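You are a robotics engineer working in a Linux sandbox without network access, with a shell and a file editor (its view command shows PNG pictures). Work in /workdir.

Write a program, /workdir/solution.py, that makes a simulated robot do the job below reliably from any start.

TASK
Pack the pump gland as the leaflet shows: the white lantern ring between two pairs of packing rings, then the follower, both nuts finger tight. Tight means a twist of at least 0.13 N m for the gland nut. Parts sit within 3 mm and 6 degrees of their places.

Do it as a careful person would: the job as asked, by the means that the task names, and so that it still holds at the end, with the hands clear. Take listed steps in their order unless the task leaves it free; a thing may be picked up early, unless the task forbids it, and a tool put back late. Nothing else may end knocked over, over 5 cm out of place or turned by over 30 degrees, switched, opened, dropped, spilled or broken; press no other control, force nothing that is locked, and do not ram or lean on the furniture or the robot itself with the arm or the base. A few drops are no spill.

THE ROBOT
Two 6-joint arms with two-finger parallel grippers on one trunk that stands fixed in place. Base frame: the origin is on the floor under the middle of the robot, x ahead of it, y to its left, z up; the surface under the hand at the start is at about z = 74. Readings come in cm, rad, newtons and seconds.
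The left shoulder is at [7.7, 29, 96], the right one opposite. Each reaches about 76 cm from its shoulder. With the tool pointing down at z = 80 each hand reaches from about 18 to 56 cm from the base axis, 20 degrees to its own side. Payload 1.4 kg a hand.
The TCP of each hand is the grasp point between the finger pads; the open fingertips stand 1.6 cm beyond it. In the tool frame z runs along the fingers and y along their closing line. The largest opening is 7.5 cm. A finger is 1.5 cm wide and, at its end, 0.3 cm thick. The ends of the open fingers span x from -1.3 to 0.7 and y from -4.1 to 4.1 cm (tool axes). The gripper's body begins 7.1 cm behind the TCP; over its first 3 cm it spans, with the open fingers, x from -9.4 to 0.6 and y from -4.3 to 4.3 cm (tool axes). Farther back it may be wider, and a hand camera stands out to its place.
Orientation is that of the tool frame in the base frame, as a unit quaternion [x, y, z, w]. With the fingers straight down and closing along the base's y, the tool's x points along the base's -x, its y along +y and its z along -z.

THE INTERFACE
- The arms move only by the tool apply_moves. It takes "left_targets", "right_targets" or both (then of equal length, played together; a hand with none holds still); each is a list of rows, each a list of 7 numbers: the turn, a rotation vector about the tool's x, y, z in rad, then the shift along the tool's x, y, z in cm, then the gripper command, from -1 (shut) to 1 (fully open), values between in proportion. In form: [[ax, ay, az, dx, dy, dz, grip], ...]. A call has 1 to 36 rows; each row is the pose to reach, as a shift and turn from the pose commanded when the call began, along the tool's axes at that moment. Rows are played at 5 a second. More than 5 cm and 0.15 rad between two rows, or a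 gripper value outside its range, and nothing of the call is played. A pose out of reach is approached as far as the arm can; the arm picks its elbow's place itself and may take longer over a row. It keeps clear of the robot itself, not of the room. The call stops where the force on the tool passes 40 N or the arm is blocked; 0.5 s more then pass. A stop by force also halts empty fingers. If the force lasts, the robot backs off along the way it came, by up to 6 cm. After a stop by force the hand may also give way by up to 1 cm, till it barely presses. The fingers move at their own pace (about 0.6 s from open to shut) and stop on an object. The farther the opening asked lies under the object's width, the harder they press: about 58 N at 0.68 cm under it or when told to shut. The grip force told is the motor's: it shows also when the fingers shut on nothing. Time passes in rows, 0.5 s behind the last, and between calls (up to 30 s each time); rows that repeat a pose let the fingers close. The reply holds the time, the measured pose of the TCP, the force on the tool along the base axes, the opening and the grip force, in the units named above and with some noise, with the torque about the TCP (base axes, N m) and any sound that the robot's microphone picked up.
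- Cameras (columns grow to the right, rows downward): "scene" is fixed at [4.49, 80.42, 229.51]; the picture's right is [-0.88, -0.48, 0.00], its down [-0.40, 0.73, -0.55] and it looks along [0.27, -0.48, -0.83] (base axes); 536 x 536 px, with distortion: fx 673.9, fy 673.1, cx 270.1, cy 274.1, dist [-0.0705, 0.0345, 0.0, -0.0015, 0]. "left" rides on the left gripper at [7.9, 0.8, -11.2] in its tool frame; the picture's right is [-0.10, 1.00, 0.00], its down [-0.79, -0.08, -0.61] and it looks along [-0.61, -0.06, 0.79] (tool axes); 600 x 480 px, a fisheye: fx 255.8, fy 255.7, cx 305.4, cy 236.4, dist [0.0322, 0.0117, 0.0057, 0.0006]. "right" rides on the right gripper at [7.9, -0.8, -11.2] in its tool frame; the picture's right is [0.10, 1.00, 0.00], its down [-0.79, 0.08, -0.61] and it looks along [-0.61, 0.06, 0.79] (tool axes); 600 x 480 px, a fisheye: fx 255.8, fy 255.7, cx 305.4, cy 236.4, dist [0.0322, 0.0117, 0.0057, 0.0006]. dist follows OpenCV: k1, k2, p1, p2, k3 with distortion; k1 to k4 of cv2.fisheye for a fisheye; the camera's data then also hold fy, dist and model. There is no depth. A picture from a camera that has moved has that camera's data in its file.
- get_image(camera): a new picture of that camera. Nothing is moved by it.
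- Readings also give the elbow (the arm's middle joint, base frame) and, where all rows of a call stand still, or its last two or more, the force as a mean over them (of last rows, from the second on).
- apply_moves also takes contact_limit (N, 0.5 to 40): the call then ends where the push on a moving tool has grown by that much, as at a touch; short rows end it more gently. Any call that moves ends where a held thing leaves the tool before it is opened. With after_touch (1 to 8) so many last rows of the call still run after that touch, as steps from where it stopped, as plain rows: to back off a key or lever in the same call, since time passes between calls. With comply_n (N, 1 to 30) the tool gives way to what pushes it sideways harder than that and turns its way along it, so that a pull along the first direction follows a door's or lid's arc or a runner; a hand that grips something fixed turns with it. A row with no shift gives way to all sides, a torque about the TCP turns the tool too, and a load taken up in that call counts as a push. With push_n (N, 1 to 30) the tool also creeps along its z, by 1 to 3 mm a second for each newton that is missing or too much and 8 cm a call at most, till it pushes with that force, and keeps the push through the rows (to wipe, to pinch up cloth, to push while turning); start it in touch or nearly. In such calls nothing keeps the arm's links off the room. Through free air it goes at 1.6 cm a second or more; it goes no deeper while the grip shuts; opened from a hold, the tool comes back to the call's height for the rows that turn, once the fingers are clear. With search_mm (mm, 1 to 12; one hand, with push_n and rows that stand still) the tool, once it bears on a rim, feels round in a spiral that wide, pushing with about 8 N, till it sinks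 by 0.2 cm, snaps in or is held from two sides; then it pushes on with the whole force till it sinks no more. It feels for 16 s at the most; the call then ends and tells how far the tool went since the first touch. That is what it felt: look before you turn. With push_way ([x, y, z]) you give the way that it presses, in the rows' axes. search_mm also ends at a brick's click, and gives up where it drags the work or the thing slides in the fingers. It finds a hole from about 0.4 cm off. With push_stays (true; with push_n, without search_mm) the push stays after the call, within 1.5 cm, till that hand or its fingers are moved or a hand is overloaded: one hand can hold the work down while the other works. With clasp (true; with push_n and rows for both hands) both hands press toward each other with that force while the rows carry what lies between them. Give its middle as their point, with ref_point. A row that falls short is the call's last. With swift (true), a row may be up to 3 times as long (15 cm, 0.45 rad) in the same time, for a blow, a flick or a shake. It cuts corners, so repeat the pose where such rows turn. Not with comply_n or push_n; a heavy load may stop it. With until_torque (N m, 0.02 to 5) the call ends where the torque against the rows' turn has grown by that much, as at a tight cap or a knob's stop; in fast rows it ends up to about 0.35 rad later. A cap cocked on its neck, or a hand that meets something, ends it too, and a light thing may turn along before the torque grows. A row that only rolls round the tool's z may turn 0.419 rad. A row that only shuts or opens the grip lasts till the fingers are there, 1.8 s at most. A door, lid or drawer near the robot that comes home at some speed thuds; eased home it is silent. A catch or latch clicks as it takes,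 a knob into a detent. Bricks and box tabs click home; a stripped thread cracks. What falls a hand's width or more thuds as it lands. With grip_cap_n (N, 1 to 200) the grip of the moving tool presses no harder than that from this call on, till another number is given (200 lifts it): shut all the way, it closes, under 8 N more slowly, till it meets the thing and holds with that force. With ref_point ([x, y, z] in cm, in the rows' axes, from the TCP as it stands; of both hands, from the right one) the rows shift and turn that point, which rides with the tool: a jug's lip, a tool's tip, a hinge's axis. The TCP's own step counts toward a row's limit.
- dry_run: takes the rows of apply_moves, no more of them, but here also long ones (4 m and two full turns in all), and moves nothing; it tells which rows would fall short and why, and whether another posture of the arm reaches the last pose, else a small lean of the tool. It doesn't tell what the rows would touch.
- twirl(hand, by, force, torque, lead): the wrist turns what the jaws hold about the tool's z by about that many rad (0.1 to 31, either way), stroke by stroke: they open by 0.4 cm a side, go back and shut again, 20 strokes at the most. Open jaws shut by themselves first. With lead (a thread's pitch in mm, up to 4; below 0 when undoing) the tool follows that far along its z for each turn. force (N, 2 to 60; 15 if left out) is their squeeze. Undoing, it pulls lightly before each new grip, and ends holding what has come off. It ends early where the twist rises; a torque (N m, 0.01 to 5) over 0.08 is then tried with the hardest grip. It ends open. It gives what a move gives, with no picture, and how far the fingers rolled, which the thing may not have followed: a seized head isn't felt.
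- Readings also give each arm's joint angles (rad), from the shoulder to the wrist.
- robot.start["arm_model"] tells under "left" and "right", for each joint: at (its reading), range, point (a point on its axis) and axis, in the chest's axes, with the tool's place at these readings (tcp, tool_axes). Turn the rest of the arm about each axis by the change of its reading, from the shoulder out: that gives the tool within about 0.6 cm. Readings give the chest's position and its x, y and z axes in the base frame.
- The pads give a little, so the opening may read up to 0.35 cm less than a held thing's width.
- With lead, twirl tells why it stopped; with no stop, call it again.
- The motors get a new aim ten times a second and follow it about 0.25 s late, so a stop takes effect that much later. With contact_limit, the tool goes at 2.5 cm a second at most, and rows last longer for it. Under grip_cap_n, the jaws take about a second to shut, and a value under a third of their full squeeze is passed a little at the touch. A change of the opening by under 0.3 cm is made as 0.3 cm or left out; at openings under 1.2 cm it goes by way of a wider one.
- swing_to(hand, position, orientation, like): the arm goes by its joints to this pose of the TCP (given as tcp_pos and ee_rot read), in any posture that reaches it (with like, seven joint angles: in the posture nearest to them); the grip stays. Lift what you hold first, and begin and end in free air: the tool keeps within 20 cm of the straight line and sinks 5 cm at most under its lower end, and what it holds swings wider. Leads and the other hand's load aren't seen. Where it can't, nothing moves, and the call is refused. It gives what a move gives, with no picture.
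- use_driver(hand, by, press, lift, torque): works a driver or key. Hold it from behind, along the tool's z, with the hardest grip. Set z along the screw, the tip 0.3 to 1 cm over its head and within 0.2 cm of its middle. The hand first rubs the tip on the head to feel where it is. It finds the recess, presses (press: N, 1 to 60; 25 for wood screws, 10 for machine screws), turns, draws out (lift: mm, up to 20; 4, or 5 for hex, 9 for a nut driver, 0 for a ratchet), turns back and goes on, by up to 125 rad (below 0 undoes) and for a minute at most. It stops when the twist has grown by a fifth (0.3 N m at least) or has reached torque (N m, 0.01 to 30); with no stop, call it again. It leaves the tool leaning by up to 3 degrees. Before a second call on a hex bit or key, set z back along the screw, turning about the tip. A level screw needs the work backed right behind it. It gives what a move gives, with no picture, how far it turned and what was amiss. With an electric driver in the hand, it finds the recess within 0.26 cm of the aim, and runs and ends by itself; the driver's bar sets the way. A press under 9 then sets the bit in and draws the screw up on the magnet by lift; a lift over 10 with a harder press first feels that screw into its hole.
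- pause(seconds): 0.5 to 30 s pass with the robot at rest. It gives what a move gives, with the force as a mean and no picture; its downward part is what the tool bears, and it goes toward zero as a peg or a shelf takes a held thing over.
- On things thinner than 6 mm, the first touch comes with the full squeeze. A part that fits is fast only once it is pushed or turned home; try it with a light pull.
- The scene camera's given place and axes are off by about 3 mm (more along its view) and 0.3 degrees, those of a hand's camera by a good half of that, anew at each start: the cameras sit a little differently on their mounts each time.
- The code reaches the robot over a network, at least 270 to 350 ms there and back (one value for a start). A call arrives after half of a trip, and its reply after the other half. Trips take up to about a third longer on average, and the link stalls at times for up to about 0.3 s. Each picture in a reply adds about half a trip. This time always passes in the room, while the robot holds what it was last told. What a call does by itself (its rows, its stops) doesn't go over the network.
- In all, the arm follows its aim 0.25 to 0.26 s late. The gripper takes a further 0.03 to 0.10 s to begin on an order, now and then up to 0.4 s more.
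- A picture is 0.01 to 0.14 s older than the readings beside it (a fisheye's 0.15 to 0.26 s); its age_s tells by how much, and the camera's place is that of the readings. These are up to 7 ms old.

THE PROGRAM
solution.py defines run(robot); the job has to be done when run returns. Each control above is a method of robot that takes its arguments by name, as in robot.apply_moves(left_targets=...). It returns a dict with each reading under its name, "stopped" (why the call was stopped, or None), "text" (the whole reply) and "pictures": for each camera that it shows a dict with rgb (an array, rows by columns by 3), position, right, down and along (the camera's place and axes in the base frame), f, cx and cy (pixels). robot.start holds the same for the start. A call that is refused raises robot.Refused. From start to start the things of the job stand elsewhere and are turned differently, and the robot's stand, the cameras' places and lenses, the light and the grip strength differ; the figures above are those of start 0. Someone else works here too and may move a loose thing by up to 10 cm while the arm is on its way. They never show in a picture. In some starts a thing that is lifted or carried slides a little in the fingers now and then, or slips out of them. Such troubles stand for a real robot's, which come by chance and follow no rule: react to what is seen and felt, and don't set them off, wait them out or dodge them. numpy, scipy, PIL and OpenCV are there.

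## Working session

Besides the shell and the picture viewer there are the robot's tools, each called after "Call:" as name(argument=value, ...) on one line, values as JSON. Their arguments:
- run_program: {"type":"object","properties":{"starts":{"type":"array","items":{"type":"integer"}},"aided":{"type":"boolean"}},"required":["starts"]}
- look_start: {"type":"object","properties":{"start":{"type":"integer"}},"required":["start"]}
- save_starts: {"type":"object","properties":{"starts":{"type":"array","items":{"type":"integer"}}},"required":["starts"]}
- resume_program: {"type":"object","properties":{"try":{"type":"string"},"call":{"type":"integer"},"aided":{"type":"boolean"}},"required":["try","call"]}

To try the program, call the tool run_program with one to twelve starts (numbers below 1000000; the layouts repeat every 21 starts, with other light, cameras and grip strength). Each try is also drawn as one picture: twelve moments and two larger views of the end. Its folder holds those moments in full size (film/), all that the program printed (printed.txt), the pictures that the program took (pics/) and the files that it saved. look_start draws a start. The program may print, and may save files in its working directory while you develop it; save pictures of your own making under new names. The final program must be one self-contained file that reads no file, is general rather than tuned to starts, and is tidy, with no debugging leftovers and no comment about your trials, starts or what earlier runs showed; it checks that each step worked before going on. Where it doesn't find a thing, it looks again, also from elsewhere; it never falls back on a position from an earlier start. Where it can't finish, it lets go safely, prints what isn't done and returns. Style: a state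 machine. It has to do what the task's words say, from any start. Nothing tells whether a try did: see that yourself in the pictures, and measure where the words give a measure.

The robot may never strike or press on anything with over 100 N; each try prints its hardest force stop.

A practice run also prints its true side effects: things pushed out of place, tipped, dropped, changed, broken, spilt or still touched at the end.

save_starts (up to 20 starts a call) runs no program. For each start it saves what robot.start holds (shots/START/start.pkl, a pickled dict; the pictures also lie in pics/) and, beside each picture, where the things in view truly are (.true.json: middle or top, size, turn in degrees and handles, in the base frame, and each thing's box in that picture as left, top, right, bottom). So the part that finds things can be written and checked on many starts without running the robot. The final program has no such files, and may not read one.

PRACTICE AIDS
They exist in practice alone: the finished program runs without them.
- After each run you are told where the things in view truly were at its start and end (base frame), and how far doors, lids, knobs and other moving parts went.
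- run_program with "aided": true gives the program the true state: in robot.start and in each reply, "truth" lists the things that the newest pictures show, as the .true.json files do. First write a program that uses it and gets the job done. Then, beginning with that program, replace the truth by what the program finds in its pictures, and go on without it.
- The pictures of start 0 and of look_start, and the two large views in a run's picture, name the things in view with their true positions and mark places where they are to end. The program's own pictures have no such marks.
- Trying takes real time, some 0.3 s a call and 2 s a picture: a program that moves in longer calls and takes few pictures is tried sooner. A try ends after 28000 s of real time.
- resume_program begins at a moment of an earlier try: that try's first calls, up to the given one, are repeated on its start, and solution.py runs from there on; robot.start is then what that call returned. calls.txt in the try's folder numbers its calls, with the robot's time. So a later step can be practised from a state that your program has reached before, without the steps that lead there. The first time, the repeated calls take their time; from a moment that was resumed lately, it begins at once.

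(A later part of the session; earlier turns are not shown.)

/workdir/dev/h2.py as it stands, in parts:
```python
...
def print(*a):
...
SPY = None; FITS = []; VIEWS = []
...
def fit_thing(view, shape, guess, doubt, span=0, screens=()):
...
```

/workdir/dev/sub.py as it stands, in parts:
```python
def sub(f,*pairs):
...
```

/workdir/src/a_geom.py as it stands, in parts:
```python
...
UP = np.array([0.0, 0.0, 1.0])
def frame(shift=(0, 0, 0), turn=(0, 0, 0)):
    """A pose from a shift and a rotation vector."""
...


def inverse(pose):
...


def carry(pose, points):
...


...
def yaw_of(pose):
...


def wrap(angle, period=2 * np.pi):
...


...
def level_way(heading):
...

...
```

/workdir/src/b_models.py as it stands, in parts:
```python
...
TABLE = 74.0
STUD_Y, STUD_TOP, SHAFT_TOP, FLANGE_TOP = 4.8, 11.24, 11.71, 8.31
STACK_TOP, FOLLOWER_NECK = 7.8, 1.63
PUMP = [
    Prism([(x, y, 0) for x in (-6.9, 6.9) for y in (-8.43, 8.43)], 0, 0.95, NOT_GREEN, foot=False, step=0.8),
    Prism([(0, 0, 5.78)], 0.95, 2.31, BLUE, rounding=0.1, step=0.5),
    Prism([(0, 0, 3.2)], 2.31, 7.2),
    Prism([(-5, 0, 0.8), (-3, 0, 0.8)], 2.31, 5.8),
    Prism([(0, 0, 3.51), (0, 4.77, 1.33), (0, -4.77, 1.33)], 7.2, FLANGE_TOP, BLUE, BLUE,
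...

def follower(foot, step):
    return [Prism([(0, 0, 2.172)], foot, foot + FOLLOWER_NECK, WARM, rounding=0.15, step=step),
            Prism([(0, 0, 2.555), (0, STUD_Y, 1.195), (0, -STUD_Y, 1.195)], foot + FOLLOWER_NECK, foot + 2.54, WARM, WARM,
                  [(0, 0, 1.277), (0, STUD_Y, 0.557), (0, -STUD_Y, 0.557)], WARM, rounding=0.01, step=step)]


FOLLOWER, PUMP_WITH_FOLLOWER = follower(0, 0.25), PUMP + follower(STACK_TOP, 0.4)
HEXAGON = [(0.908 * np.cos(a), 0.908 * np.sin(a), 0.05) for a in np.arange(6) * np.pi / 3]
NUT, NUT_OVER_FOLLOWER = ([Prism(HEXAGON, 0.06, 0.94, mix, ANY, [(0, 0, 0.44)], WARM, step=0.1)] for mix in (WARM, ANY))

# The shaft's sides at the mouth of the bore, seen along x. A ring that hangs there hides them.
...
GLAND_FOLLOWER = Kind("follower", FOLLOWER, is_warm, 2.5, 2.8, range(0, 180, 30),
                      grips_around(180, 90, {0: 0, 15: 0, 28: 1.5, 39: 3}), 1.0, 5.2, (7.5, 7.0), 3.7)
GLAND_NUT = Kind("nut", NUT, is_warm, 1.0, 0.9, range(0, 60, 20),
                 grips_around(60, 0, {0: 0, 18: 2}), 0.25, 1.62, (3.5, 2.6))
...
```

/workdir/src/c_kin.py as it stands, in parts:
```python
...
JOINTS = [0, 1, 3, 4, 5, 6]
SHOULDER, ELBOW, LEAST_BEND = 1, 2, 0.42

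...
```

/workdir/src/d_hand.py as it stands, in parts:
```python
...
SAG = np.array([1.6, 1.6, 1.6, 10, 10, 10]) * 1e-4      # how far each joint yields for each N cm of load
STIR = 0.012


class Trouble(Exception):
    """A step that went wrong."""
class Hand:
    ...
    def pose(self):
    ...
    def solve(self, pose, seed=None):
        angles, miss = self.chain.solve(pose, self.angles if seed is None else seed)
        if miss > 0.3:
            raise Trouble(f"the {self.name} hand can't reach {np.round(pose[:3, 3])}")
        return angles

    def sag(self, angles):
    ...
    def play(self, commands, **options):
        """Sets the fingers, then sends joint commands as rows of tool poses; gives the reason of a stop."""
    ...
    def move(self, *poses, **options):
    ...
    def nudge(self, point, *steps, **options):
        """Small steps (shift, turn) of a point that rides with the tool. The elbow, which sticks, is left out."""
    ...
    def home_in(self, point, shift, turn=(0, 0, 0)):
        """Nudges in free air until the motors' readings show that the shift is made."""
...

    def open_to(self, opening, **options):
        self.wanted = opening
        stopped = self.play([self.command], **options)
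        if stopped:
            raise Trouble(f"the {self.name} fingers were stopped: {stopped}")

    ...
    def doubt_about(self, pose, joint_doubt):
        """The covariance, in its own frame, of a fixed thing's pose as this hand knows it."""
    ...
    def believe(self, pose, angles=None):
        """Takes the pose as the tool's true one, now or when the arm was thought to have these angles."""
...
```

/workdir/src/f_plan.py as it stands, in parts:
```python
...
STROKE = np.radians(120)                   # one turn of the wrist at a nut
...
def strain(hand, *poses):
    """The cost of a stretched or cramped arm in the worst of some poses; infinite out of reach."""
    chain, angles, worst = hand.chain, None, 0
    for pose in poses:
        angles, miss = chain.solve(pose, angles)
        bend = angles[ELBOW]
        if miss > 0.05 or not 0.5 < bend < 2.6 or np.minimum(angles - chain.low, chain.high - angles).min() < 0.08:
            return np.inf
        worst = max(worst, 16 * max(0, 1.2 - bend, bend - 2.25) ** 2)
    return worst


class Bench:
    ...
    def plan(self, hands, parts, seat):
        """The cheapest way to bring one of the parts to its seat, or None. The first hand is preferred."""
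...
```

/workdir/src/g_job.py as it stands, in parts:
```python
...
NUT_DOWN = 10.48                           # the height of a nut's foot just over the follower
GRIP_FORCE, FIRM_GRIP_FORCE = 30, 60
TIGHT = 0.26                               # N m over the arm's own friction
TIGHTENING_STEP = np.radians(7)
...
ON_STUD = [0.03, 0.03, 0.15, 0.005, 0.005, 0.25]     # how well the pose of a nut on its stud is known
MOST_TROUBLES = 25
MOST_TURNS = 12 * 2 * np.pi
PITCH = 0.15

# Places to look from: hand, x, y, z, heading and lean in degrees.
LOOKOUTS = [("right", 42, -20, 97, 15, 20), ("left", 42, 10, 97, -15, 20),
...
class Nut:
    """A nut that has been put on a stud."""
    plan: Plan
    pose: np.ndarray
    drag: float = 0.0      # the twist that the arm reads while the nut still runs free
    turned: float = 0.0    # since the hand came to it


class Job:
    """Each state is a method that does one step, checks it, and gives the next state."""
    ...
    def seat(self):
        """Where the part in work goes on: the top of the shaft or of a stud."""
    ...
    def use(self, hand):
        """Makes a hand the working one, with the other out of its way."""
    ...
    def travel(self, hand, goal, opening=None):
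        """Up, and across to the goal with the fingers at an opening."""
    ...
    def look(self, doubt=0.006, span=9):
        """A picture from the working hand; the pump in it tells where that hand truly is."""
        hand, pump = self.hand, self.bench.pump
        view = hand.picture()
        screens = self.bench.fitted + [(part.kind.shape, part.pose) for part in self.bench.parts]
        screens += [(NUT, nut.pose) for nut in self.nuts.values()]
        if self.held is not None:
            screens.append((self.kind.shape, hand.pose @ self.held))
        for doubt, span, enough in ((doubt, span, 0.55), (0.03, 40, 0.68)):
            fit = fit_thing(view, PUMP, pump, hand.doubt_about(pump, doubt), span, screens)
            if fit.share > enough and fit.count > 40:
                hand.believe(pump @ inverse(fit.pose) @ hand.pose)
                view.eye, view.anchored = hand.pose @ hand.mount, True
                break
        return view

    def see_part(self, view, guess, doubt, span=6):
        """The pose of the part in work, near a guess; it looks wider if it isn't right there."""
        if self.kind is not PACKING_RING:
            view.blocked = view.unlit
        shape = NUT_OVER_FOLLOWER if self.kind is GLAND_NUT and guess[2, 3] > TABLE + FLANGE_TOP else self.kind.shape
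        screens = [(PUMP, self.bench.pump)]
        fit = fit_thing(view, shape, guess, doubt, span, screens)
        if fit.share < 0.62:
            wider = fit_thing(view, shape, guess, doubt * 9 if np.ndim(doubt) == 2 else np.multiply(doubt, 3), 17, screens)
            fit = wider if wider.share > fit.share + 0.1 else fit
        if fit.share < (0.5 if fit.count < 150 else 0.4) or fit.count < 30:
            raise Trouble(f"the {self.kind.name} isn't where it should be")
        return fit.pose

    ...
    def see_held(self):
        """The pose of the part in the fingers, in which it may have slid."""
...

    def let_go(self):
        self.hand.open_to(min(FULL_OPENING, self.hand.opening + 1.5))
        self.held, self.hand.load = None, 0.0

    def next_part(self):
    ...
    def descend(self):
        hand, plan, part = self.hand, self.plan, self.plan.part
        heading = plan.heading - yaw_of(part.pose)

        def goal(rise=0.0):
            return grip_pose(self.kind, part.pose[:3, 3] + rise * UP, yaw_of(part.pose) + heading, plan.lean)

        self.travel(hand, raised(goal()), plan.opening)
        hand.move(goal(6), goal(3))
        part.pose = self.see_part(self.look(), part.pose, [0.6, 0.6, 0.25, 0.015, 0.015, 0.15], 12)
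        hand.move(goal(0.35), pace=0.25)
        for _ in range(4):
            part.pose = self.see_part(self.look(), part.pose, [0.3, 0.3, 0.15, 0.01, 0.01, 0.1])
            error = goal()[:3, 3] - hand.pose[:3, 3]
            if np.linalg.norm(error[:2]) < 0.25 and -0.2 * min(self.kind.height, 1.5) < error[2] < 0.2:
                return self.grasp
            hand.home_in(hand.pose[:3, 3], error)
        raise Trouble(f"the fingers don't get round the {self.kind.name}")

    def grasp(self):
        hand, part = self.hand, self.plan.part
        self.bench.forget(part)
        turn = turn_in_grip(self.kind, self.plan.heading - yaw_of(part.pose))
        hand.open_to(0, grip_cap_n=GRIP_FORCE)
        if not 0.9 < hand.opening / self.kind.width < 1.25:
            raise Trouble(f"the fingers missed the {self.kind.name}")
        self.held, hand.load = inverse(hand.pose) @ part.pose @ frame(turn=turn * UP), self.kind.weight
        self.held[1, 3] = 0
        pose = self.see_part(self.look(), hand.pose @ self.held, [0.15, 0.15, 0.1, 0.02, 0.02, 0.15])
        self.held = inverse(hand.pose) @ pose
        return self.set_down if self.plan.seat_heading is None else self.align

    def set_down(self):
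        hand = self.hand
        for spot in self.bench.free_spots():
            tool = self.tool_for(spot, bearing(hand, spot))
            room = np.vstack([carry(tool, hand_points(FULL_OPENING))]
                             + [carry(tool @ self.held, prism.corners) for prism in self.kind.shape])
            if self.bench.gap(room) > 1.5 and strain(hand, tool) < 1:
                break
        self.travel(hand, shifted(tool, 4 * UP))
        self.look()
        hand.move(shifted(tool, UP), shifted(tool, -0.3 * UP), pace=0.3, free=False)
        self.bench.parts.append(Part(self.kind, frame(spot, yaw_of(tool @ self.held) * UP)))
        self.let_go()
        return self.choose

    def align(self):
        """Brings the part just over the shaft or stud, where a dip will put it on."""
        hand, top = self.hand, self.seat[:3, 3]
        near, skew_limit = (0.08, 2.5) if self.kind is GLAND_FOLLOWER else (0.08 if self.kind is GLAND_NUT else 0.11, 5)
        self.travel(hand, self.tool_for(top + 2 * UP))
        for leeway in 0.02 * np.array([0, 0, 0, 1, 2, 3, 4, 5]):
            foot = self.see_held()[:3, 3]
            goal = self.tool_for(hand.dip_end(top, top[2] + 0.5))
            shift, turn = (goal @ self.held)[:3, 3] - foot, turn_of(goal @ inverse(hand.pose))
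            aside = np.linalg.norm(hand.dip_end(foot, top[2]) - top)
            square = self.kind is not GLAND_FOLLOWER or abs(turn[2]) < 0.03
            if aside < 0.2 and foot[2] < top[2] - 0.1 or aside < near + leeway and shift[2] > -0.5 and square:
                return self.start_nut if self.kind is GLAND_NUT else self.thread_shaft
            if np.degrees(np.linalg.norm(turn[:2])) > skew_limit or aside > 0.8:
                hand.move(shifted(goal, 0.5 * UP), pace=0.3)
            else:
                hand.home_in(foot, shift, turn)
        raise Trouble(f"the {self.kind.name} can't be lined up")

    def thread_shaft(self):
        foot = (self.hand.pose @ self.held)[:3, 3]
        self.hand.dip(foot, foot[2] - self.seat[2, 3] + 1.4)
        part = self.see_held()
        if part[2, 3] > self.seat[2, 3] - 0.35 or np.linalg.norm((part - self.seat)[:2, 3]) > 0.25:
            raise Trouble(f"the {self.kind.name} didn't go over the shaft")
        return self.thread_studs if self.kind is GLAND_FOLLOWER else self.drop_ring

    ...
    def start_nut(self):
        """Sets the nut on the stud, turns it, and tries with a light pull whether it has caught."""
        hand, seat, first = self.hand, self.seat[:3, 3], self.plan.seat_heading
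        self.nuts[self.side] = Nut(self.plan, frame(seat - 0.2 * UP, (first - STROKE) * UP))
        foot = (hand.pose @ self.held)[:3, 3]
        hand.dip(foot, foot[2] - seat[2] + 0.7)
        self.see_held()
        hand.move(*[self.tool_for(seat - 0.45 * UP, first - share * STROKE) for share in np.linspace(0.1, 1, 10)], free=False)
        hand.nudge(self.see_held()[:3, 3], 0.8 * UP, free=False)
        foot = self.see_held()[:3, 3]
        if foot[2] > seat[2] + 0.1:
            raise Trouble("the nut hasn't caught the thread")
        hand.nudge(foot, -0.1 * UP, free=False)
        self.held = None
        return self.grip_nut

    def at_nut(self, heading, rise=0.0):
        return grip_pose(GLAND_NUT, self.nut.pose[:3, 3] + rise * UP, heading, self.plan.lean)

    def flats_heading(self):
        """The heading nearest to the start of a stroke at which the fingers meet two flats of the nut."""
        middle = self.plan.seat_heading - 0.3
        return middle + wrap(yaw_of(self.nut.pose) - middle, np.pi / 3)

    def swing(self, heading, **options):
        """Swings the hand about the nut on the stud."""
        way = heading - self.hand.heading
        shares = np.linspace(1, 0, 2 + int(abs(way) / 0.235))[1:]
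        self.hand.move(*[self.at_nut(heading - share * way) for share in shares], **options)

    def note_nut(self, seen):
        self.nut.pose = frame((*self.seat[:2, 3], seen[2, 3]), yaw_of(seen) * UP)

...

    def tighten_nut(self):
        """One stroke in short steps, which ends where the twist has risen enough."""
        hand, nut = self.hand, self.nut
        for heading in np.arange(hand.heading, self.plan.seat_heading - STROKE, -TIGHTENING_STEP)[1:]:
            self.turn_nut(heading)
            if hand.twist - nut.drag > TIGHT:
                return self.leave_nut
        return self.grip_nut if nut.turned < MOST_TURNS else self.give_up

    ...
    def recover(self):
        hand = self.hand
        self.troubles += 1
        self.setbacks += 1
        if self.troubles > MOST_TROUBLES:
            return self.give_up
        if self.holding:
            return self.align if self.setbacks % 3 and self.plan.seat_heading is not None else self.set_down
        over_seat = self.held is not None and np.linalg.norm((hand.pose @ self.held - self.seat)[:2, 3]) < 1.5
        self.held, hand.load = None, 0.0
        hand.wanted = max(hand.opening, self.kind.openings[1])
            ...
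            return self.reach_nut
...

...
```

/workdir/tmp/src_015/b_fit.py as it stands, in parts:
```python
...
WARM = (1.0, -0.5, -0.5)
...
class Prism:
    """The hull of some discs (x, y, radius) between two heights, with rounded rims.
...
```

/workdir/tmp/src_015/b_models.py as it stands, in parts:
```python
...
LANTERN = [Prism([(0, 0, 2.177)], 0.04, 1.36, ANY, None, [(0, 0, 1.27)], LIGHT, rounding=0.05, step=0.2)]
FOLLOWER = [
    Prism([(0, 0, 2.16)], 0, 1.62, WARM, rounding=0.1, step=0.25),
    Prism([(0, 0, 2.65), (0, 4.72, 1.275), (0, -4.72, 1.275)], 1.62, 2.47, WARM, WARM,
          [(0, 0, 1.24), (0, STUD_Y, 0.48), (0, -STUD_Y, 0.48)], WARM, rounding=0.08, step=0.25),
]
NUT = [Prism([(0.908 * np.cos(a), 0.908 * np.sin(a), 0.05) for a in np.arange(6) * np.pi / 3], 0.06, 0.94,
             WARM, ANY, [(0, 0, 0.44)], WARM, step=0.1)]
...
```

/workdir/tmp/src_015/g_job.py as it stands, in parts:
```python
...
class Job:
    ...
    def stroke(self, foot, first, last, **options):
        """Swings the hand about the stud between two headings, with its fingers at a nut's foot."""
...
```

```bash
cd /workdir && cat dev/h2.py dev/lg.sh dev/stats.py dev/sub.py mk.sh; ls; ls runs 2>/dev/null | tail -12
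```

```text
# ---- dev harness
import pickle, time, os, sys, types, traceback
np.set_printoptions(precision=2, suppress=True, linewidth=200)
D = np.radians
import builtins
LOG = open('dev.txt', 'w')
def print(*a):
    builtins.print(*a, file=LOG, flush=True)
    if str(a[0]).startswith(('TROUBLE', 'CRASH', 'END', 'Not done')): builtins.print(*a)
class Spy:
    def __init__(s, robot, n=0):
        s.robot = robot; s.start = robot.start; s.log = []; s.n = n; s.t = 0; s.truth = []
        s.keep(robot.start)
    def keep(s, rep):
        s.t = rep.get('t', s.t)
        if rep.get('truth') and rep.get('pictures'): s.truth = rep['truth']
    def __getattr__(s, name):
        f = getattr(s.robot, name)
        if not callable(f) or name == 'Refused': return f
        def call(**kw):
            rep = f(**kw); s.n += 1; s.keep(rep)
            s.log.append((s.n, name, kw, {k: v for k, v in rep.items() if k != 'pictures'}))
            if name != 'get_image':
                h = 'left' if 'left_targets' in kw else 'right'
                extra = [l for l in rep['text'].split('\n') if not l.startswith(('t:', 'left_', 'right_', 'chest', 'truth')) and 'allow a turn' not in l]
                print('   #%d t%.0f %s rows %d F' % (s.n, s.t, h[0], len(kw.get(h + '_targets', []))), rep[h + '_force'], 'T', rep[h + '_wrist_torque'], 'w', rep[h + '_gripper_width'], rep[h + '_grasp_force'], ('STOPPED %s' % rep['stopped']) if rep.get('stopped') else '', ' '.join(extra)[:300])
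            return rep
        return call
def picklable():
    m = sys.modules.setdefault('devsol', types.ModuleType('devsol'))
    for k, c in list(globals().items()):
        if isinstance(c, (type, types.FunctionType)) and c.__module__ in ('<run_path>', 'devsol', '__main__', 'solution'): c.__module__ = 'devsol'; setattr(m, k, c)
KINDS = {k.name: k for k in ORDER}
Kind.__reduce__ = lambda k: (kind_named, (k.name,))
def kind_named(n): return KINDS[n]
SPY = None; FITS = []; VIEWS = []
_fit_thing = fit_thing
def fit_thing(view, shape, guess, doubt, span=0, screens=()):
    f = _fit_thing(view, shape, guess, doubt, span, screens)
    if not hasattr(view, 'fits'): view.fits = []
    view.fits.append((shape, inverse(view.eye) @ f.pose, [(o, inverse(view.eye) @ p) for o, p in screens], f, view.blocked, guess, doubt))
    if shape is FREE_SHAFT: print('      MOUTH %.2f/%d' % (f.share, f.count), [(t['name'][0], t['centre'][2]) for t in view.truth if 'ring' in t['name'] and t['centre'][2] > 75])
    return f
def show(view):
    fits = getattr(view, 'fits', [])
    fits = [f for f in fits if f[3].share > .6 or f is fits[0] or f is fits[-1]][:14]
    a, b, c, d = (170, 40, 430, 260); sc = 3
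    im = cv2.resize((255 * (view.rgb[b:d, a:c, ::-1] / 255) ** .75).astype(np.uint8), None, fx=sc, fy=sc, interpolation=cv2.INTER_CUBIC)
    keep = view.blocked
    for f in fits:
        view.blocked = f[4]
        for u in visible_edges(view, f[0], f[1], f[2])[1]:
            cv2.circle(im, tuple(np.rint((u - (a, b) + .5) * sc * 16 - 8).astype(int)), 14, (0, 255, 255) if f[0] is PUMP else (0, 0, 255), -1, cv2.LINE_AA, 4)
    view.blocked = keep
    cv2.imwrite('o_%03d_%s.jpg' % (view.n, view.state), im, [cv2.IMWRITE_JPEG_QUALITY, 85])
def flush():
    while VIEWS:
        v = VIEWS.pop()
        show(v)
        pickle.dump(dict(picture=v.picture, eye=v.eye, blocked=np.packbits(v.first_blocked), truth=v.truth, state=v.state, extra=v.extra, fits=[([k for k, g in globals().items() if g is f[0] and k.isupper()], f[1], f[3].share, f[3].count, f[5], f[6]) for f in getattr(v, 'fits', [])]), open('v_%03d.pkl' % v.n, 'wb'))
_view_init = View.__init__
def view_init(self, picture): _view_init(self, picture); self.picture = picture
View.__init__ = view_init
_picture = Hand.picture
def picture(self):
    flush(); v = _picture(self); v.n = SPY.n; v.state = SPY.state; v.truth = SPY.truth; v.first_blocked = v.blocked.copy()
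    v.extra = dict(hand=self.name, mount=self.mount, opening=self.opening, angles=self.angles, pump=SPY.job.bench.pump, held=SPY.job.held, done=SPY.job.done); VIEWS.append(v); return v
Hand.picture = picture
_follow = Hand.follow
def follow(self, waypoints, *a, **k):
    at = self.angles; m = self.motors
    try: return _follow(self, waypoints, *a, **k)
    finally:
        i = lambda x: np.rint(1000 * x).astype(int).tolist()
        print('      want', i(waypoints[-1] - at), 'miss', i(waypoints[-1] - self.angles), 'trail', i(self.command - self.motors), 'lag', i(self.lag))
Hand.follow = follow
_look = Job.look
def look(self, *a, **k):
    before = self.hand.offset; v = _look(self, *a, **k); f = v.fits[-1 if v.anchored else 0][3]; h = self.hand
    print('   @%d pump %.2f/%d%s' % (v.n, f.share, f.count, ' WIDE' * (v.anchored and len(v.fits) > 1)), 'jump', h.pose[:3, 3] - h.chain.forward(h.angles - h.offset + before)[0][:3, 3], 'off', (1000 * h.offset).round().astype(int), 'corner', carry(inverse(self.bench.pump) @ h.pose, CORNER))
    return v
Job.look = look
_see = Job.see_part
def see(self, view, *a, **k):
    try: return _see(self, view, *a, **k)
    finally:
        f = view.fits[-1][3]; P = inverse(self.bench.pump) @ f.pose; H = inverse(self.hand.pose) @ f.pose
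        T = [t for t in view.truth if t['name'].split()[-1 if 'gland' in t['name'] else 0] in self.kind.name and 'centre' in t]
        t = min(T, key=lambda t: np.linalg.norm(np.array(t['centre']) - f.pose[:3, 3]), default=None)
        print('      part %.2f/%d' % (f.share, f.count), P[:3, 3], 'tilt', np.degrees(P[:2, 2]).round(1), 'yaw %.1f' % np.degrees(yaw_of(P)), 'inhand', H[:3, 3], 'TRUE' if t else '', *([t['centre'], t['yaw'], t['tilt']] if t else []))
Job.see_part = see
def dump(job, state):
    picklable()
    for h in job.hands: h.robot = None
    pickle.dump((SPY.n, state, job.__dict__), open('s_%03d_%s.pkl' % (SPY.n, state), 'wb'))
    for h in job.hands: h.robot = SPY
RESUME = PATCH = None; STOP_AT = None; STOP_ON_TROUBLE = False
def run(robot):
    global SPY
    if RESUME:
        picklable(); job = Job.__new__(Job); n, name, job.__dict__ = pickle.load(open(RESUME, 'rb')); SPY = Spy(robot, n)
        for h in job.hands: h.robot = SPY
        if PATCH: name = PATCH(job) or name
        state = getattr(job, name)
    else:
        SPY = Spy(robot); job = Job(SPY); state = job.begin
    SPY.job = job
    try:
        while state:
            SPY.state = state.__name__; dump(job, SPY.state); p = job.plan
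            print('== %s done %d call %d t %.0f' % (SPY.state, job.done, SPY.n, SPY.t), *(['%s %s cost %.1f at' % (p.hand.name, p.part.kind.name, p.cost), p.part.pose[:3, 3], 'head %.0f lean %.0f open %.1f seat %.0f' % (np.degrees(p.heading), np.degrees(p.lean), p.opening, np.degrees(p.seat_heading or np.nan))] if SPY.state == 'descend' else []))
            if STOP_AT and STOP_AT(job, SPY.state): break
            try: state = state()
            except (Trouble, robot.Refused) as trouble:
                print('TROUBLE', SPY.state, job.done, SPY.n, trouble)
                state = None if STOP_ON_TROUBLE else job.recover
    except Exception: print('CRASH', traceback.format_exc())
    finally:
        flush(); pickle.dump(SPY.log, open('log.pkl', 'wb')); print('END done', job.done, 't', SPY.t, 'pump', job.bench.pump if job.bench.pump is None else (job.bench.pump[:2, 3], np.degrees(yaw_of(job.bench.pump)).round(1)))
#!/bin/bash
# lg.sh run pattern [n lines] [-w]
if [ "$4" = "-w" ]; then sed -n "/$2/,\$p" /workdir/runs/$1/dev.txt | head -${3:-40} | cut -c1-190; else sed -n "/$2/,\$p" /workdir/runs/$1/dev.txt | grep -v "^      want" | head -${3:-40} | sed 's/ off \[[^]]*\]//; s/ T \[[^]]*\]//'| cut -c1-170; fi
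import pickle,glob,sys,re,numpy as np
for d in sorted(sum([glob.glob('/workdir/runs/'+p) for p in sys.argv[1:]],[])):
    try: L={n:rep for n,name,kw,rep in pickle.load(open(d+'/log.pkl','rb'))}
    except Exception: continue
    lines=open(d+'/dev.txt').read().split('\n'); out=[]; plan=None; S=[]
    for l in lines:
        m=re.match(r'== (\w+) done (\d) call (\d+)',l)
        if m: S.append([m[1],int(m[2]),int(m[3]),l,''])
        if l.startswith('TROUBLE') and S: S[-1][4]='!'
    for a,b in zip(S,S[1:]):
        if a[0]=='descend':
            m=re.search(r't \d+ (\w)\w+ .*lean (\d+)',a[3]); h={'l':'left','r':'right'}[m[1]]; out.append('| %d%s%s d%d%s'%(a[1],m[1],m[2],b[2]-a[2],a[4]))
        if a[0]=='align':
            e=[L[n][h+'_joint angles'][3] for n in range(a[2]+1,b[2]+1) if n in L and h+'_joint angles' in L[n]]
            out.append('a%d%s e%.2f'%(b[2]-a[2],a[4],e[-1] if e else 0))
        elif a[4] and a[0]!='descend': out.append(a[0]+'!')
        elif a[0] in('tamp_ring','set_down','search'): out.append(a[0])
    print(d[14:],' '.join(out)[:900])
    o=[(n,l[:1],l[l.index('(')+1:-1].split(':')[1][9:]) for n,rep in L.items() for l in rep['text'].split('\n') if 'out of reach' in l]
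    if o: print('    REACH',o[:4])
def sub(f,*pairs):
    s=open(f).read()
    for a,b in zip(pairs[::2],pairs[1::2]):
        assert s.count(a)==1,(f,a,s.count(a))
        s=s.replace(a,b)
    open(f,'w').write(s)
#!/bin/bash
# usage: mk.sh [extra python lines]   (dev build)
cd /workdir; cat src/*.py dev/h2.py > solution.py; for l in "$@"; do if [ -f "$l" ]; then cat "$l"; else echo "$l"; fi >> solution.py; done; python -m py_compile solution.py
__pycache__
dev
mk.sh
pics
runs
shots
solution.py
src
start0
tmp
tools_mont.py
020_start24
020_start27
020_start31
020_start33
021_start1
022_start1
023_start26
023_start34
023_start36
023_start38
023_start48
023_start54
```

```bash
cd /workdir && cat dev/twist.py; python dev/twist.py '023_start48' b | cut -c1-400 | tail -30
```

```text
import re,glob,sys,pickle,numpy as np
from scipy.spatial.transform import Rotation
for f in sorted(glob.glob('/workdir/runs/%s/dev.txt'%sys.argv[1])):
    log={e[0]:e[3] for e in pickle.load(open(f.replace('dev.txt','log.pkl'),'rb'))}
    st=None;out=[]
    for l in open(f):
        m=re.match(r'== (\w+) done (\d)',l)
        if m:
            if m.group(1)=='tighten_nut': out.append('|')
            if m.group(1)=='leave_nut': out.append('L\n    ')
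            if m.group(1)=='choose' and int(m.group(2))==7: out.append('\n    ')
            st=m.group(1)
        m=re.match(r'   #(\d+) t\d+ (\w)',l)
        if m and st in('run_nut_down','tighten_nut'):
            r=log[int(m.group(1))];h={'r':'right','l':'left'}[m.group(2)]
            arm=Rotation.from_quat(r[h+'_ee_rot']).apply([.85,0,1.5])/100
            T=r[h+'_wrist_torque'][2];T2=T-np.cross(arm,r[h+'_force'])[2]
            out.append(('%d/%d' if len(sys.argv)>2 else '%.0s%d')%(100*T,100*T2)+('r' if st[0]=='r' else ''))
    print(f.split('/')[-2],' '.join(out))
023_start48 9/12r 12/15r 6/9r 9/12r 11/14r 8/11r 8/11r 10/13r 15/18r 6/9r 9/12r 8/11r 
     14/15r 10/11r 11/12r 11/12r 8/9r 8/9r 10/11r 10/11r 4/5r 6/7r 10/11r 7/8r 13/14r 10/11r 9/9r | 6/8 17/18 10/11 13/14 13/14 13/14 11/12 12/12 15/15 16/15 18/18 22/22 24/24 36/36 L
     | 10/14 11/14 19/22 15/18 17/19 16/18 18/20 23/24 18/18 18/18 23/24 24/25 20/21 24/26 19/21 24/26 23/26 25/28 | 24/28 27/31 31/34 28/32 35/37 L
     | 65/66 L
    
```

```bash
cd /workdir && cp -r src tmp/src_023 && python - <<'EOF'
exec(open('dev/sub.py').read())
sub('src/b_models.py',
'''

def follower(foot, step):
    return [Prism([(0, 0, 2.172)], foot, foot + FOLLOWER_NECK, WARM, rounding=0.15, step=step),
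            Prism([(0, 0, 2.555), (0, STUD_Y, 1.195), (0, -STUD_Y, 1.195)], foot + FOLLOWER_NECK, foot + 2.54, WARM, WARM,
                  [(0, 0, 1.277), (0, STUD_Y, 0.557), (0, -STUD_Y, 0.557)], WARM, rounding=0.01, step=step)]


FOLLOWER, PUMP_WITH_FOLLOWER = follower(0, 0.25), PUMP + follower(STACK_TOP, 0.4)
''',
'''FOLLOWER = [
    Prism([(0, 0, 2.172)], 0, FOLLOWER_NECK, WARM, rounding=0.15, step=0.25),
    Prism([(0, 0, 2.555), (0, STUD_Y, 1.195), (0, -STUD_Y, 1.195)], FOLLOWER_NECK, 2.54, WARM, WARM,
          [(0, 0, 1.277), (0, STUD_Y, 0.557), (0, -STUD_Y, 0.557)], WARM, rounding=0.01, step=0.25),
]
''')
sub('src/c_kin.py','SHOULDER, ELBOW, LEAST_BEND = 1, 2, 0.42','SHOULDER, ELBOW, LEAST_BEND = 1, 2, 0.3')
sub('src/d_hand.py',
'STIR = 0.012\n','STIR = 0.012\nSTRETCHED = 0.39                                        # the elbow\'s reading at the end of the reach\n',
'''        angles, miss = self.chain.solve(pose, self.angles if seed is None else seed)
''','''        angles, miss = self.chain.solve(pose, self.angles if seed is None else seed, STRETCHED + self.offset[ELBOW])
''',
'''    def open_to(self, opening, **options):''',
'''    def relax(self):
        """Takes off whatever push the arm has built up."""
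        self.play([self.motors + self.sag(self.angles)])

    def open_to(self, opening, **options):''')
sub('src/f_plan.py','not 0.5 < bend < 2.6 or','bend > 2.6 or')
s=open('src/g_job.py').read()
def block(s,start,end,new):
    a=s.index(start); b=s.index(end,a)
    return s[:a]+new+s[b:]
s=s.replace('TIGHT = 0.26 ','TIGHT = 0.32 ').replace('MOST_TROUBLES = 25','MOST_TROUBLES = 40')
s=s.replace('''PITCH = 0.15
''','''PITCH = 0.15
AIMS = [0, -0.15, 0.15, -0.3, 0.3]         # for try after try, along the line of sight, where the camera judges worst
''')
s=s.replace('''    turned: float = 0.0    # since the hand came to it
''','''    turned: float = 0.0    # since the hand came to it
    seen: bool = True      # when the hand last came to it
''')
s=block(s,'        for doubt, span, enough in','    def see_part','''        fit = fit_thing(view, PUMP, pump, hand.doubt_about(pump, doubt), span, screens)
        enough, plenty = (0.4, 0.45) if np.linalg.norm((hand.pose - pump)[:2, 3]) < 8 else (0.55, 0.66)
        if fit.share < 0.65:
            wider = fit_thing(view, PUMP, pump, hand.doubt_about(pump, 0.03), 40, screens)
            fit = wider if wider.share > max(plenty, fit.share + 0.08) and wider.count > 40 else fit
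        if fit.share > enough and fit.count > 40:
            hand.believe(pump @ inverse(fit.pose) @ hand.pose)
            view.eye, view.anchored = hand.pose @ hand.mount, True
        return view

''')
s=s.replace('''    def let_go(self):
''','''    def let_go(self):
        self.hand.relax()
''')
s=block(s,'        for _ in range(4):\n            part.pose = self.see_part(self.look(), part.pose, [0.3','            hand.home_in(hand.pose[:3, 3], error)\n        raise Trouble(f"the fingers don','''        for leeway in (1, 1, 1.2, 1.4, 1.6):
            part.pose = self.see_part(self.look(), part.pose, [0.3, 0.3, 0.15, 0.01, 0.01, 0.1])
            error = goal()[:3, 3] - hand.pose[:3, 3]
            along, across, up = carry(frame(turn=-hand.heading * UP), error) / leeway
            if abs(along) < 0.25 and abs(across) < (0.3 if self.kind is GLAND_FOLLOWER else 0.45) and -0.2 < up < 0.2:
                return self.grasp
''')
s=s.replace('''        self.held[1, 3] = 0
''','''        self.held[1, 3], self.setbacks = 0, 0
''')
s=s.replace('''        hand, top = self.hand, self.seat[:3, 3]
        near, skew''','''        hand, short = self.hand, 0.05 if self.kind is GLAND_NUT else 0.1
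        top = self.seat[:3, 3] + (AIMS[self.setbacks % len(AIMS)] - short) * level_way(self.plan.seat_heading)
        near, skew''')
s=s.replace("part[2, 3] > self.seat[2, 3] - 0.35 or np.linalg.norm((part - self.seat)[:2, 3]) > 0.25","part[2, 3] > self.seat[2, 3] - 0.55 or np.linalg.norm((part - self.seat)[:2, 3]) > 0.45")
s=s.replace('''        self.let_go()
        return self.check_ring
''','''        self.let_go()
        self.setbacks = 0
        return self.check_ring
''')
s=s.replace("self.align if self.setbacks % 3 and","self.align if self.setbacks % len(AIMS) and")
s=block(s,'        hand.nudge(self.see_held()[:3, 3], 0.8 * UP, free=False)','    def at_nut','''        hand.nudge(seat, 0.8 * UP, free=False)
        self.look()
        foot = (hand.pose @ self.held)[:3, 3]
        if foot[2] > seat[2] + 0.05 or not self.holding:
            raise Trouble("the nut hasn't caught the thread")
        hand.nudge(foot, -0.1 * UP, free=False)
        self.note_nut(np.clip(foot[2], seat[2] - 0.3, seat[2] - 0.05), hand.heading)
        self.held = None
        return self.grip_nut

''')
s=block(s,'    def flats_heading','    def swing','''    def flats_heading(self, share=0.15):
        """The heading nearest to a share of the stroke at which the fingers meet two flats of the nut."""
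        middle = self.plan.seat_heading - share * STROKE
        return middle + wrap(yaw_of(self.nut.pose) - middle, np.pi / 3)

''')
s=block(s,'    def note_nut','    def tighten_nut','''    def note_nut(self, height, yaw):
        self.nut.pose = frame((*self.seat[:2, 3], height), yaw * UP)

    def see_nut(self, rises, yaws):
        """The best fit of the nut on its stud, from guesses around its last known pose."""
        view, screens = self.look(), [(PUMP, self.bench.pump)]
        view.blocked = view.unlit
        guesses = [self.nut.pose @ frame(rise * UP, np.radians(yaw) * UP) for rise, yaw in product(rises, yaws)]
        return max((fit_thing(view, NUT_OVER_FOLLOWER, guess, ON_STUD, 0, screens) for guess in guesses), key=lambda fit: fit.share)

    def reach_nut(self):
        """Brings the open fingers to the nut on a stud."""
        self.plan, self.nut.turned = self.nut.plan, 0.0
        self.use(self.plan.hand)
        self.travel(self.hand, self.at_nut(self.flats_heading(0.5), 3), GLAND_NUT.openings[0])
        fit = self.see_nut((0,) if self.all_on else (-0.2, 0, 0.25, 0.5), (0, 20, 40))
        self.nut.seen = fit.share > 0.5
        if self.nut.seen:
            self.note_nut(fit.pose[2, 3], yaw_of(fit.pose))
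        self.hand.move(*[self.at_nut(self.flats_heading(0.5), rise) for rise in (2, 0.2)], pace=0.25)
        return self.grip_nut

    def grip_nut(self):
        """Swings the open fingers back to the start of a stroke and shuts them on the nut."""
        hand = self.hand
        hand.wanted = GLAND_NUT.openings[0]
        self.swing(self.flats_heading())
        for _ in range(3):
            self.look()
            error = (self.at_nut(hand.heading) - hand.pose)[:3, 3]
            if np.linalg.norm(error) > (0.15 if self.all_on else 0.3):
                hand.home_in(hand.pose[:3, 3], error)
            if np.linalg.norm(error) < 0.6:
                break
        hand.open_to(0, grip_cap_n=FIRM_GRIP_FORCE if self.all_on else GRIP_FORCE)
        if not 0.9 < hand.opening / GLAND_NUT.width < 1.25:
            if not self.nut.seen and not self.all_on:
                del self.nuts[self.side]
            raise Trouble("the fingers missed the nut on the stud")
        return self.tighten_nut if self.all_on else self.run_nut_down

    def turn_nut(self, heading):
        before = self.hand.heading
        self.swing(heading, free=False)
        turn = before - self.hand.heading
        self.note_nut(self.nut.pose[2, 3] - PITCH * turn / (2 * np.pi), self.hand.heading)
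        self.nut.turned += turn

    def run_nut_down(self):
        """One stroke. Neither nut is tightened before both are down, or the follower would tilt."""
        nut = self.nut
        self.turn_nut(self.plan.seat_heading - STROKE)
        bears = self.hand.twist - nut.drag > TIGHT
        if not bears:
            nut.drag += 0.4 * (self.hand.twist - nut.drag)
        if nut.pose[2, 3] < TABLE + NUT_DOWN + 0.25 or bears:
            fit = self.see_nut((-0.15, 0, 0.15), (0,))
            if fit.share > 0.5:
                self.note_nut((nut.pose[2, 3] + fit.pose[2, 3]) / 2, yaw_of(nut.pose))
            if nut.pose[2, 3] < TABLE + NUT_DOWN + 0.2 * bears:
                self.hand.relax()
                self.hand.open_to(GLAND_NUT.openings[0])
                self.next_part()
                return self.grip_nut if self.all_on else self.choose
        return self.grip_nut if nut.turned < MOST_TURNS else self.give_up

''')
open('src/g_job.py','w').write(s)
sub('dev/h2.py',"f = v.fits[-1 if v.anchored else 0][3]; h = self.hand","f = max((x[3] for x in v.fits), key=lambda f: f.share); h = self.hand",
"' WIDE' * (v.anchored and len(v.fits) > 1))","(' 2:%.2f/%.2f' % (v.fits[0][3].share, v.fits[1][3].share) if len(v.fits) > 1 else '') + ' NOANCHOR' * (not v.anchored))",
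"def dump(job, state):",
'''_see_nut = Job.see_nut
def see_nut(self, *a):
    f = _see_nut(self, *a); T = [t for t in SPY.truth if 'nut' in t['name'] and 'centre' in t]
    t = min(T, key=lambda t: np.linalg.norm(np.array(t['centre']) - f.pose[:3, 3]), default=None)
    print('      nut %.2f/%d z %.2f reckoned %.2f yaw %.0f reckoned %.0f drag %.2f' % (f.share, f.count, f.pose[2, 3] - TABLE, self.nut.pose[2, 3] - TABLE, np.degrees(yaw_of(f.pose)) % 60, np.degrees(yaw_of(self.nut.pose)) % 60, self.nut.drag), *(['TRUE', t['centre'], t['yaw'] % 60] if t else []))
    return f
Job.see_nut = see_nut
def dump(job, state):''')
EOF
./mk.sh "MOST_TROUBLES=12"; grep -n "drag" src/g_job.py; cat tmp/p3.py | head -30
```

```text
29:    drag: float = 0.0      # the twist that the arm reads while the nut still runs free
450:        bears = self.hand.twist - nut.drag > TIGHT
452:            nut.drag += 0.4 * (self.hand.twist - nut.drag)
469:            if hand.twist - nut.drag > TIGHT:
exec(open('/workdir/dev/lib.py').read())
import time
K={'packing ring':PACKING_RING,'lantern ring':LANTERN_RING,'gland follower':GLAND_FOLLOWER,'gland nut':GLAND_NUT}
class R: start=ld(0)
L,Rh=Hand(R,'left'),Hand(R,'right')
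for s in range(20):
    b=Bench();b.pump=frame((54,-20 if s==19 else -10,74))
    b.parts=[Part(K[t['name']],frame((*t['centre'][:2],74),np.radians(t['yaw']-90*('foll' in t['name']))*UP)) for t in truth_of(s) if t['name'] in K]
    hands=[L,Rh];out=[];t0=time.time()
    for i,k in enumerate([PACKING_RING]*2+[LANTERN_RING]+[PACKING_RING]*2+[GLAND_FOLLOWER]+[GLAND_NUT]*2):
        seat=b.pump@frame((0,[0,0,0,0,0,0,4.8,-4.8][i],11.5))
        p=b.plan(hands,[q for q in b.parts if q.kind is k],seat)
        if not p: out.append('NONE');b.forget([q for q in b.parts if q.kind is k][0]);continue
        t=grip_pose(k,p.part.pose[:3,3],p.heading,p.lean)
        el=lambda t:p.hand.chain.solve(t)[0][2]
        es='RELAY' if p.seat_heading is None else '%.1f'%min(el(grip_pose(k,seat[:3,3],p.seat_heading-x,p.lean)) for x in (0,STROKE*(k is GLAND_NUT)))
        out.append('%s%.0f %.1f/%s'%(p.hand.name[0],np.degrees(p.lean),el(t),es))
        b.forget(p.part);hands=[p.hand]+[h for h in hands if h is not p.hand]
    print('%2d'%s,' | '.join(out))
```

```bash
cd /workdir && python - <<'EOF'
exec(open('dev/sub.py').read())
sub('src/g_job.py','''        if not bears:
            nut.drag += 0.4 * (self.hand.twist - nut.drag)
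''','','''                return self.grip_nut if self.all_on else self.choose
        return self.grip_nut if nut.turned''','''                return self.grip_nut if self.all_on else self.choose
        nut.drag += 0.4 * (self.hand.twist - nut.drag)
        return self.grip_nut if nut.turned''')
EOF
./mk.sh "MOST_TROUBLES=14"; cat dev/lib.py | head -20; time python tmp/p3.py | cut -c1-150
```

```text
import glob,json,pickle,sys,os
for _f in sorted(glob.glob('/workdir/src/*.py')): exec(compile(open(_f).read(),_f,'exec'))
np.set_printoptions(precision=2,suppress=True,linewidth=200)
def ld(s): return pickle.load(open(f'/workdir/shots/{s}/start.pkl','rb'))
def loadpic(f):
    p=json.load(open(f+'.json'));p['rgb']=cv2.imread(f+'.png')[...,::-1];return p
def draw(view,items,sc=4,pad=12,box=None,gam=0.75):
    P=[visible_edges(view,it[0],it[1],it[2] if len(it)>2 else ())[1] for it in items]
    A=np.concatenate(P);h,w=view.rgb.shape[:2]
    if box is None:
        a,b=np.maximum(A.min(0)-pad,0).astype(int);c,d=np.minimum(A.max(0)+pad,(w,h)).astype(int)
    else: a,b,c,d=box
    im=(255*(view.rgb[b:d,a:c,::-1]/255)**gam).astype(np.uint8)
    im=cv2.resize(im,None,fx=sc,fy=sc,interpolation=cv2.INTER_CUBIC)
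    for p,col in zip(P,[(0,255,255),(0,0,255),(255,0,255),(0,255,0)]*5):
        for u in p: cv2.circle(im,tuple(np.rint((u-(a,b)+.5)*sc*16-8).astype(int)),16,col,-1,cv2.LINE_AA,4)
    return im
def tile(ims,cols,out,labels=None):
    H=max(i.shape[0] for i in ims);W=max(i.shape[1] for i in ims)
    ims=[np.pad(i,((0,H-i.shape[0]),(0,W-i.shape[1]),(0,0))) for i in ims]
 0 r35 1.8/1.5 | l42 2.3/0.9 | l49 2.0/1.2 | r35 1.2/1.5 | l49 1.1/1.2 | r42 1.2/1.3 | r42 1.8/1.0 | r35 1.3/1.2
 1 r35 1.6/1.5 | r35 1.5/1.5 | l49 1.9/1.2 | l42 2.2/0.9 | l49 1.4/1.2 | r35 1.3/1.1 | r42 2.4/1.0 | r35 2.4/1.2
 2 r35 2.1/1.5 | l42 2.3/0.9 | l49 2.0/1.2 | l49 2.2/1.2 | l49 1.4/1.2 | r42 1.3/1.3 | r42 2.3/1.0 | r35 2.4/1.2
 3 r35 1.6/1.5 | l42 2.4/0.9 | l49 1.8/1.2 | l49 2.0/1.2 | l49 1.2/1.2 | r49 1.1/RELAY | r42 2.3/1.0 | r42 2.0/1.3
 4 r35 2.0/1.5 | l42 2.2/0.9 | l49 1.9/1.2 | l49 1.9/1.2 | l49 1.7/1.2 | r42 1.3/1.3 | r42 2.3/1.0 | r35 2.0/1.2
 5 r35 1.6/1.5 | r35 1.6/1.5 | r42 1.3/1.7 | l42 2.3/0.9 | l49 2.1/1.2 | r42 1.6/1.0 | r42 2.3/1.0 | r35 2.2/1.2
 6 l42 2.3/0.9 | r35 1.4/1.5 | l49 1.5/1.2 | l49 2.0/1.2 | l49 2.0/1.2 | r42 0.5/1.3 | r42 2.4/1.0 | r35 2.0/1.2
 7 r35 1.8/1.5 | l42 2.3/0.9 | l49 1.7/1.2 | l49 1.9/1.2 | l49 1.7/1.2 | r35 1.3/1.1 | r42 2.2/1.0 | r35 2.4/1.2
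 8 r35 1.6/1.5 | l49 2.3/1.2 | l49 1.4/1.2 | r42 1.4/1.7 | l49 2.0/1.2 | r35 1.2/1.1 | r42 2.3/1.0 | r35 2.1/1.2
 9 l42 2.3/0.9 | l42 2.2/0.9 | r35 1.5/1.5 | l49 1.7/1.2 | l49 1.1/1.2 | r42 1.6/1.3 | r42 2.2/1.0 | r35 1.8/1.2
10 r35 1.7/1.5 | l42 2.3/0.9 | l49 1.5/1.2 | l49 2.0/1.2 | l49 2.0/1.2 | r35 1.3/RELAY | r42 2.2/1.0 | r35 2.3/1.2
11 r35 2.2/1.5 | r35 1.8/1.5 | l49 1.9/1.2 | l42 2.3/0.9 | l49 1.1/1.2 | r42 1.3/1.3 | r42 2.2/1.0 | r35 2.3/1.2
12 l42 2.3/0.9 | l49 2.1/1.2 | l49 1.8/1.2 | l49 2.1/1.2 | l49 1.4/1.2 | r42 0.8/1.3 | r42 2.2/1.0 | r35 2.0/1.2
13 r35 2.0/1.5 | l42 2.4/0.9 | l49 1.9/1.2 | l49 2.0/1.2 | l49 0.7/1.2 | r42 1.3/1.3 | r42 2.3/1.0 | r35 2.3/1.2
14 r35 1.6/1.5 | l42 2.3/0.9 | l49 1.8/1.2 | l49 2.1/1.2 | l49 1.4/1.2 | r35 1.2/1.2 | r42 2.2/1.0 | r35 2.0/1.2
15 r35 1.6/1.5 | r35 1.5/1.5 | l49 1.9/1.2 | l49 2.0/1.2 | l49 0.8/1.2 | r42 1.0/1.3 | r42 2.4/1.0 | r35 1.7/1.2
16 r35 2.1/1.5 | l42 2.3/0.9 | r35 1.4/1.5 | l49 2.0/1.2 | l49 1.5/1.2 | r42 1.2/1.3 | r42 2.4/1.0 | r35 1.8/1.2
17 r35 1.9/1.5 | r35 1.4/1.5 | l49 1.8/1.2 | l42 2.3/0.9 | l49 1.7/1.2 | r42 1.3/1.0 | r42 2.3/1.0 | r35 2.4/1.2
18 r35 1.9/1.5 | l42 2.3/0.9 | l49 1.9/1.2 | l49 2.1/1.2 | l49 1.6/1.2 | r42 1.0/1.3 | r42 2.4/1.0 | r35 1.7/1.2
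19 r35 2.0/1.7 | r35 1.5/1.7 | r35 1.9/1.7 | r35 1.4/1.7 | r49 1.1/2.0 | r35 1.3/0.8 | r35 2.3/1.2 | r42 1.4/1.4
real	0m21.686s
user	0m21.755s
sys	0m0.076s
```

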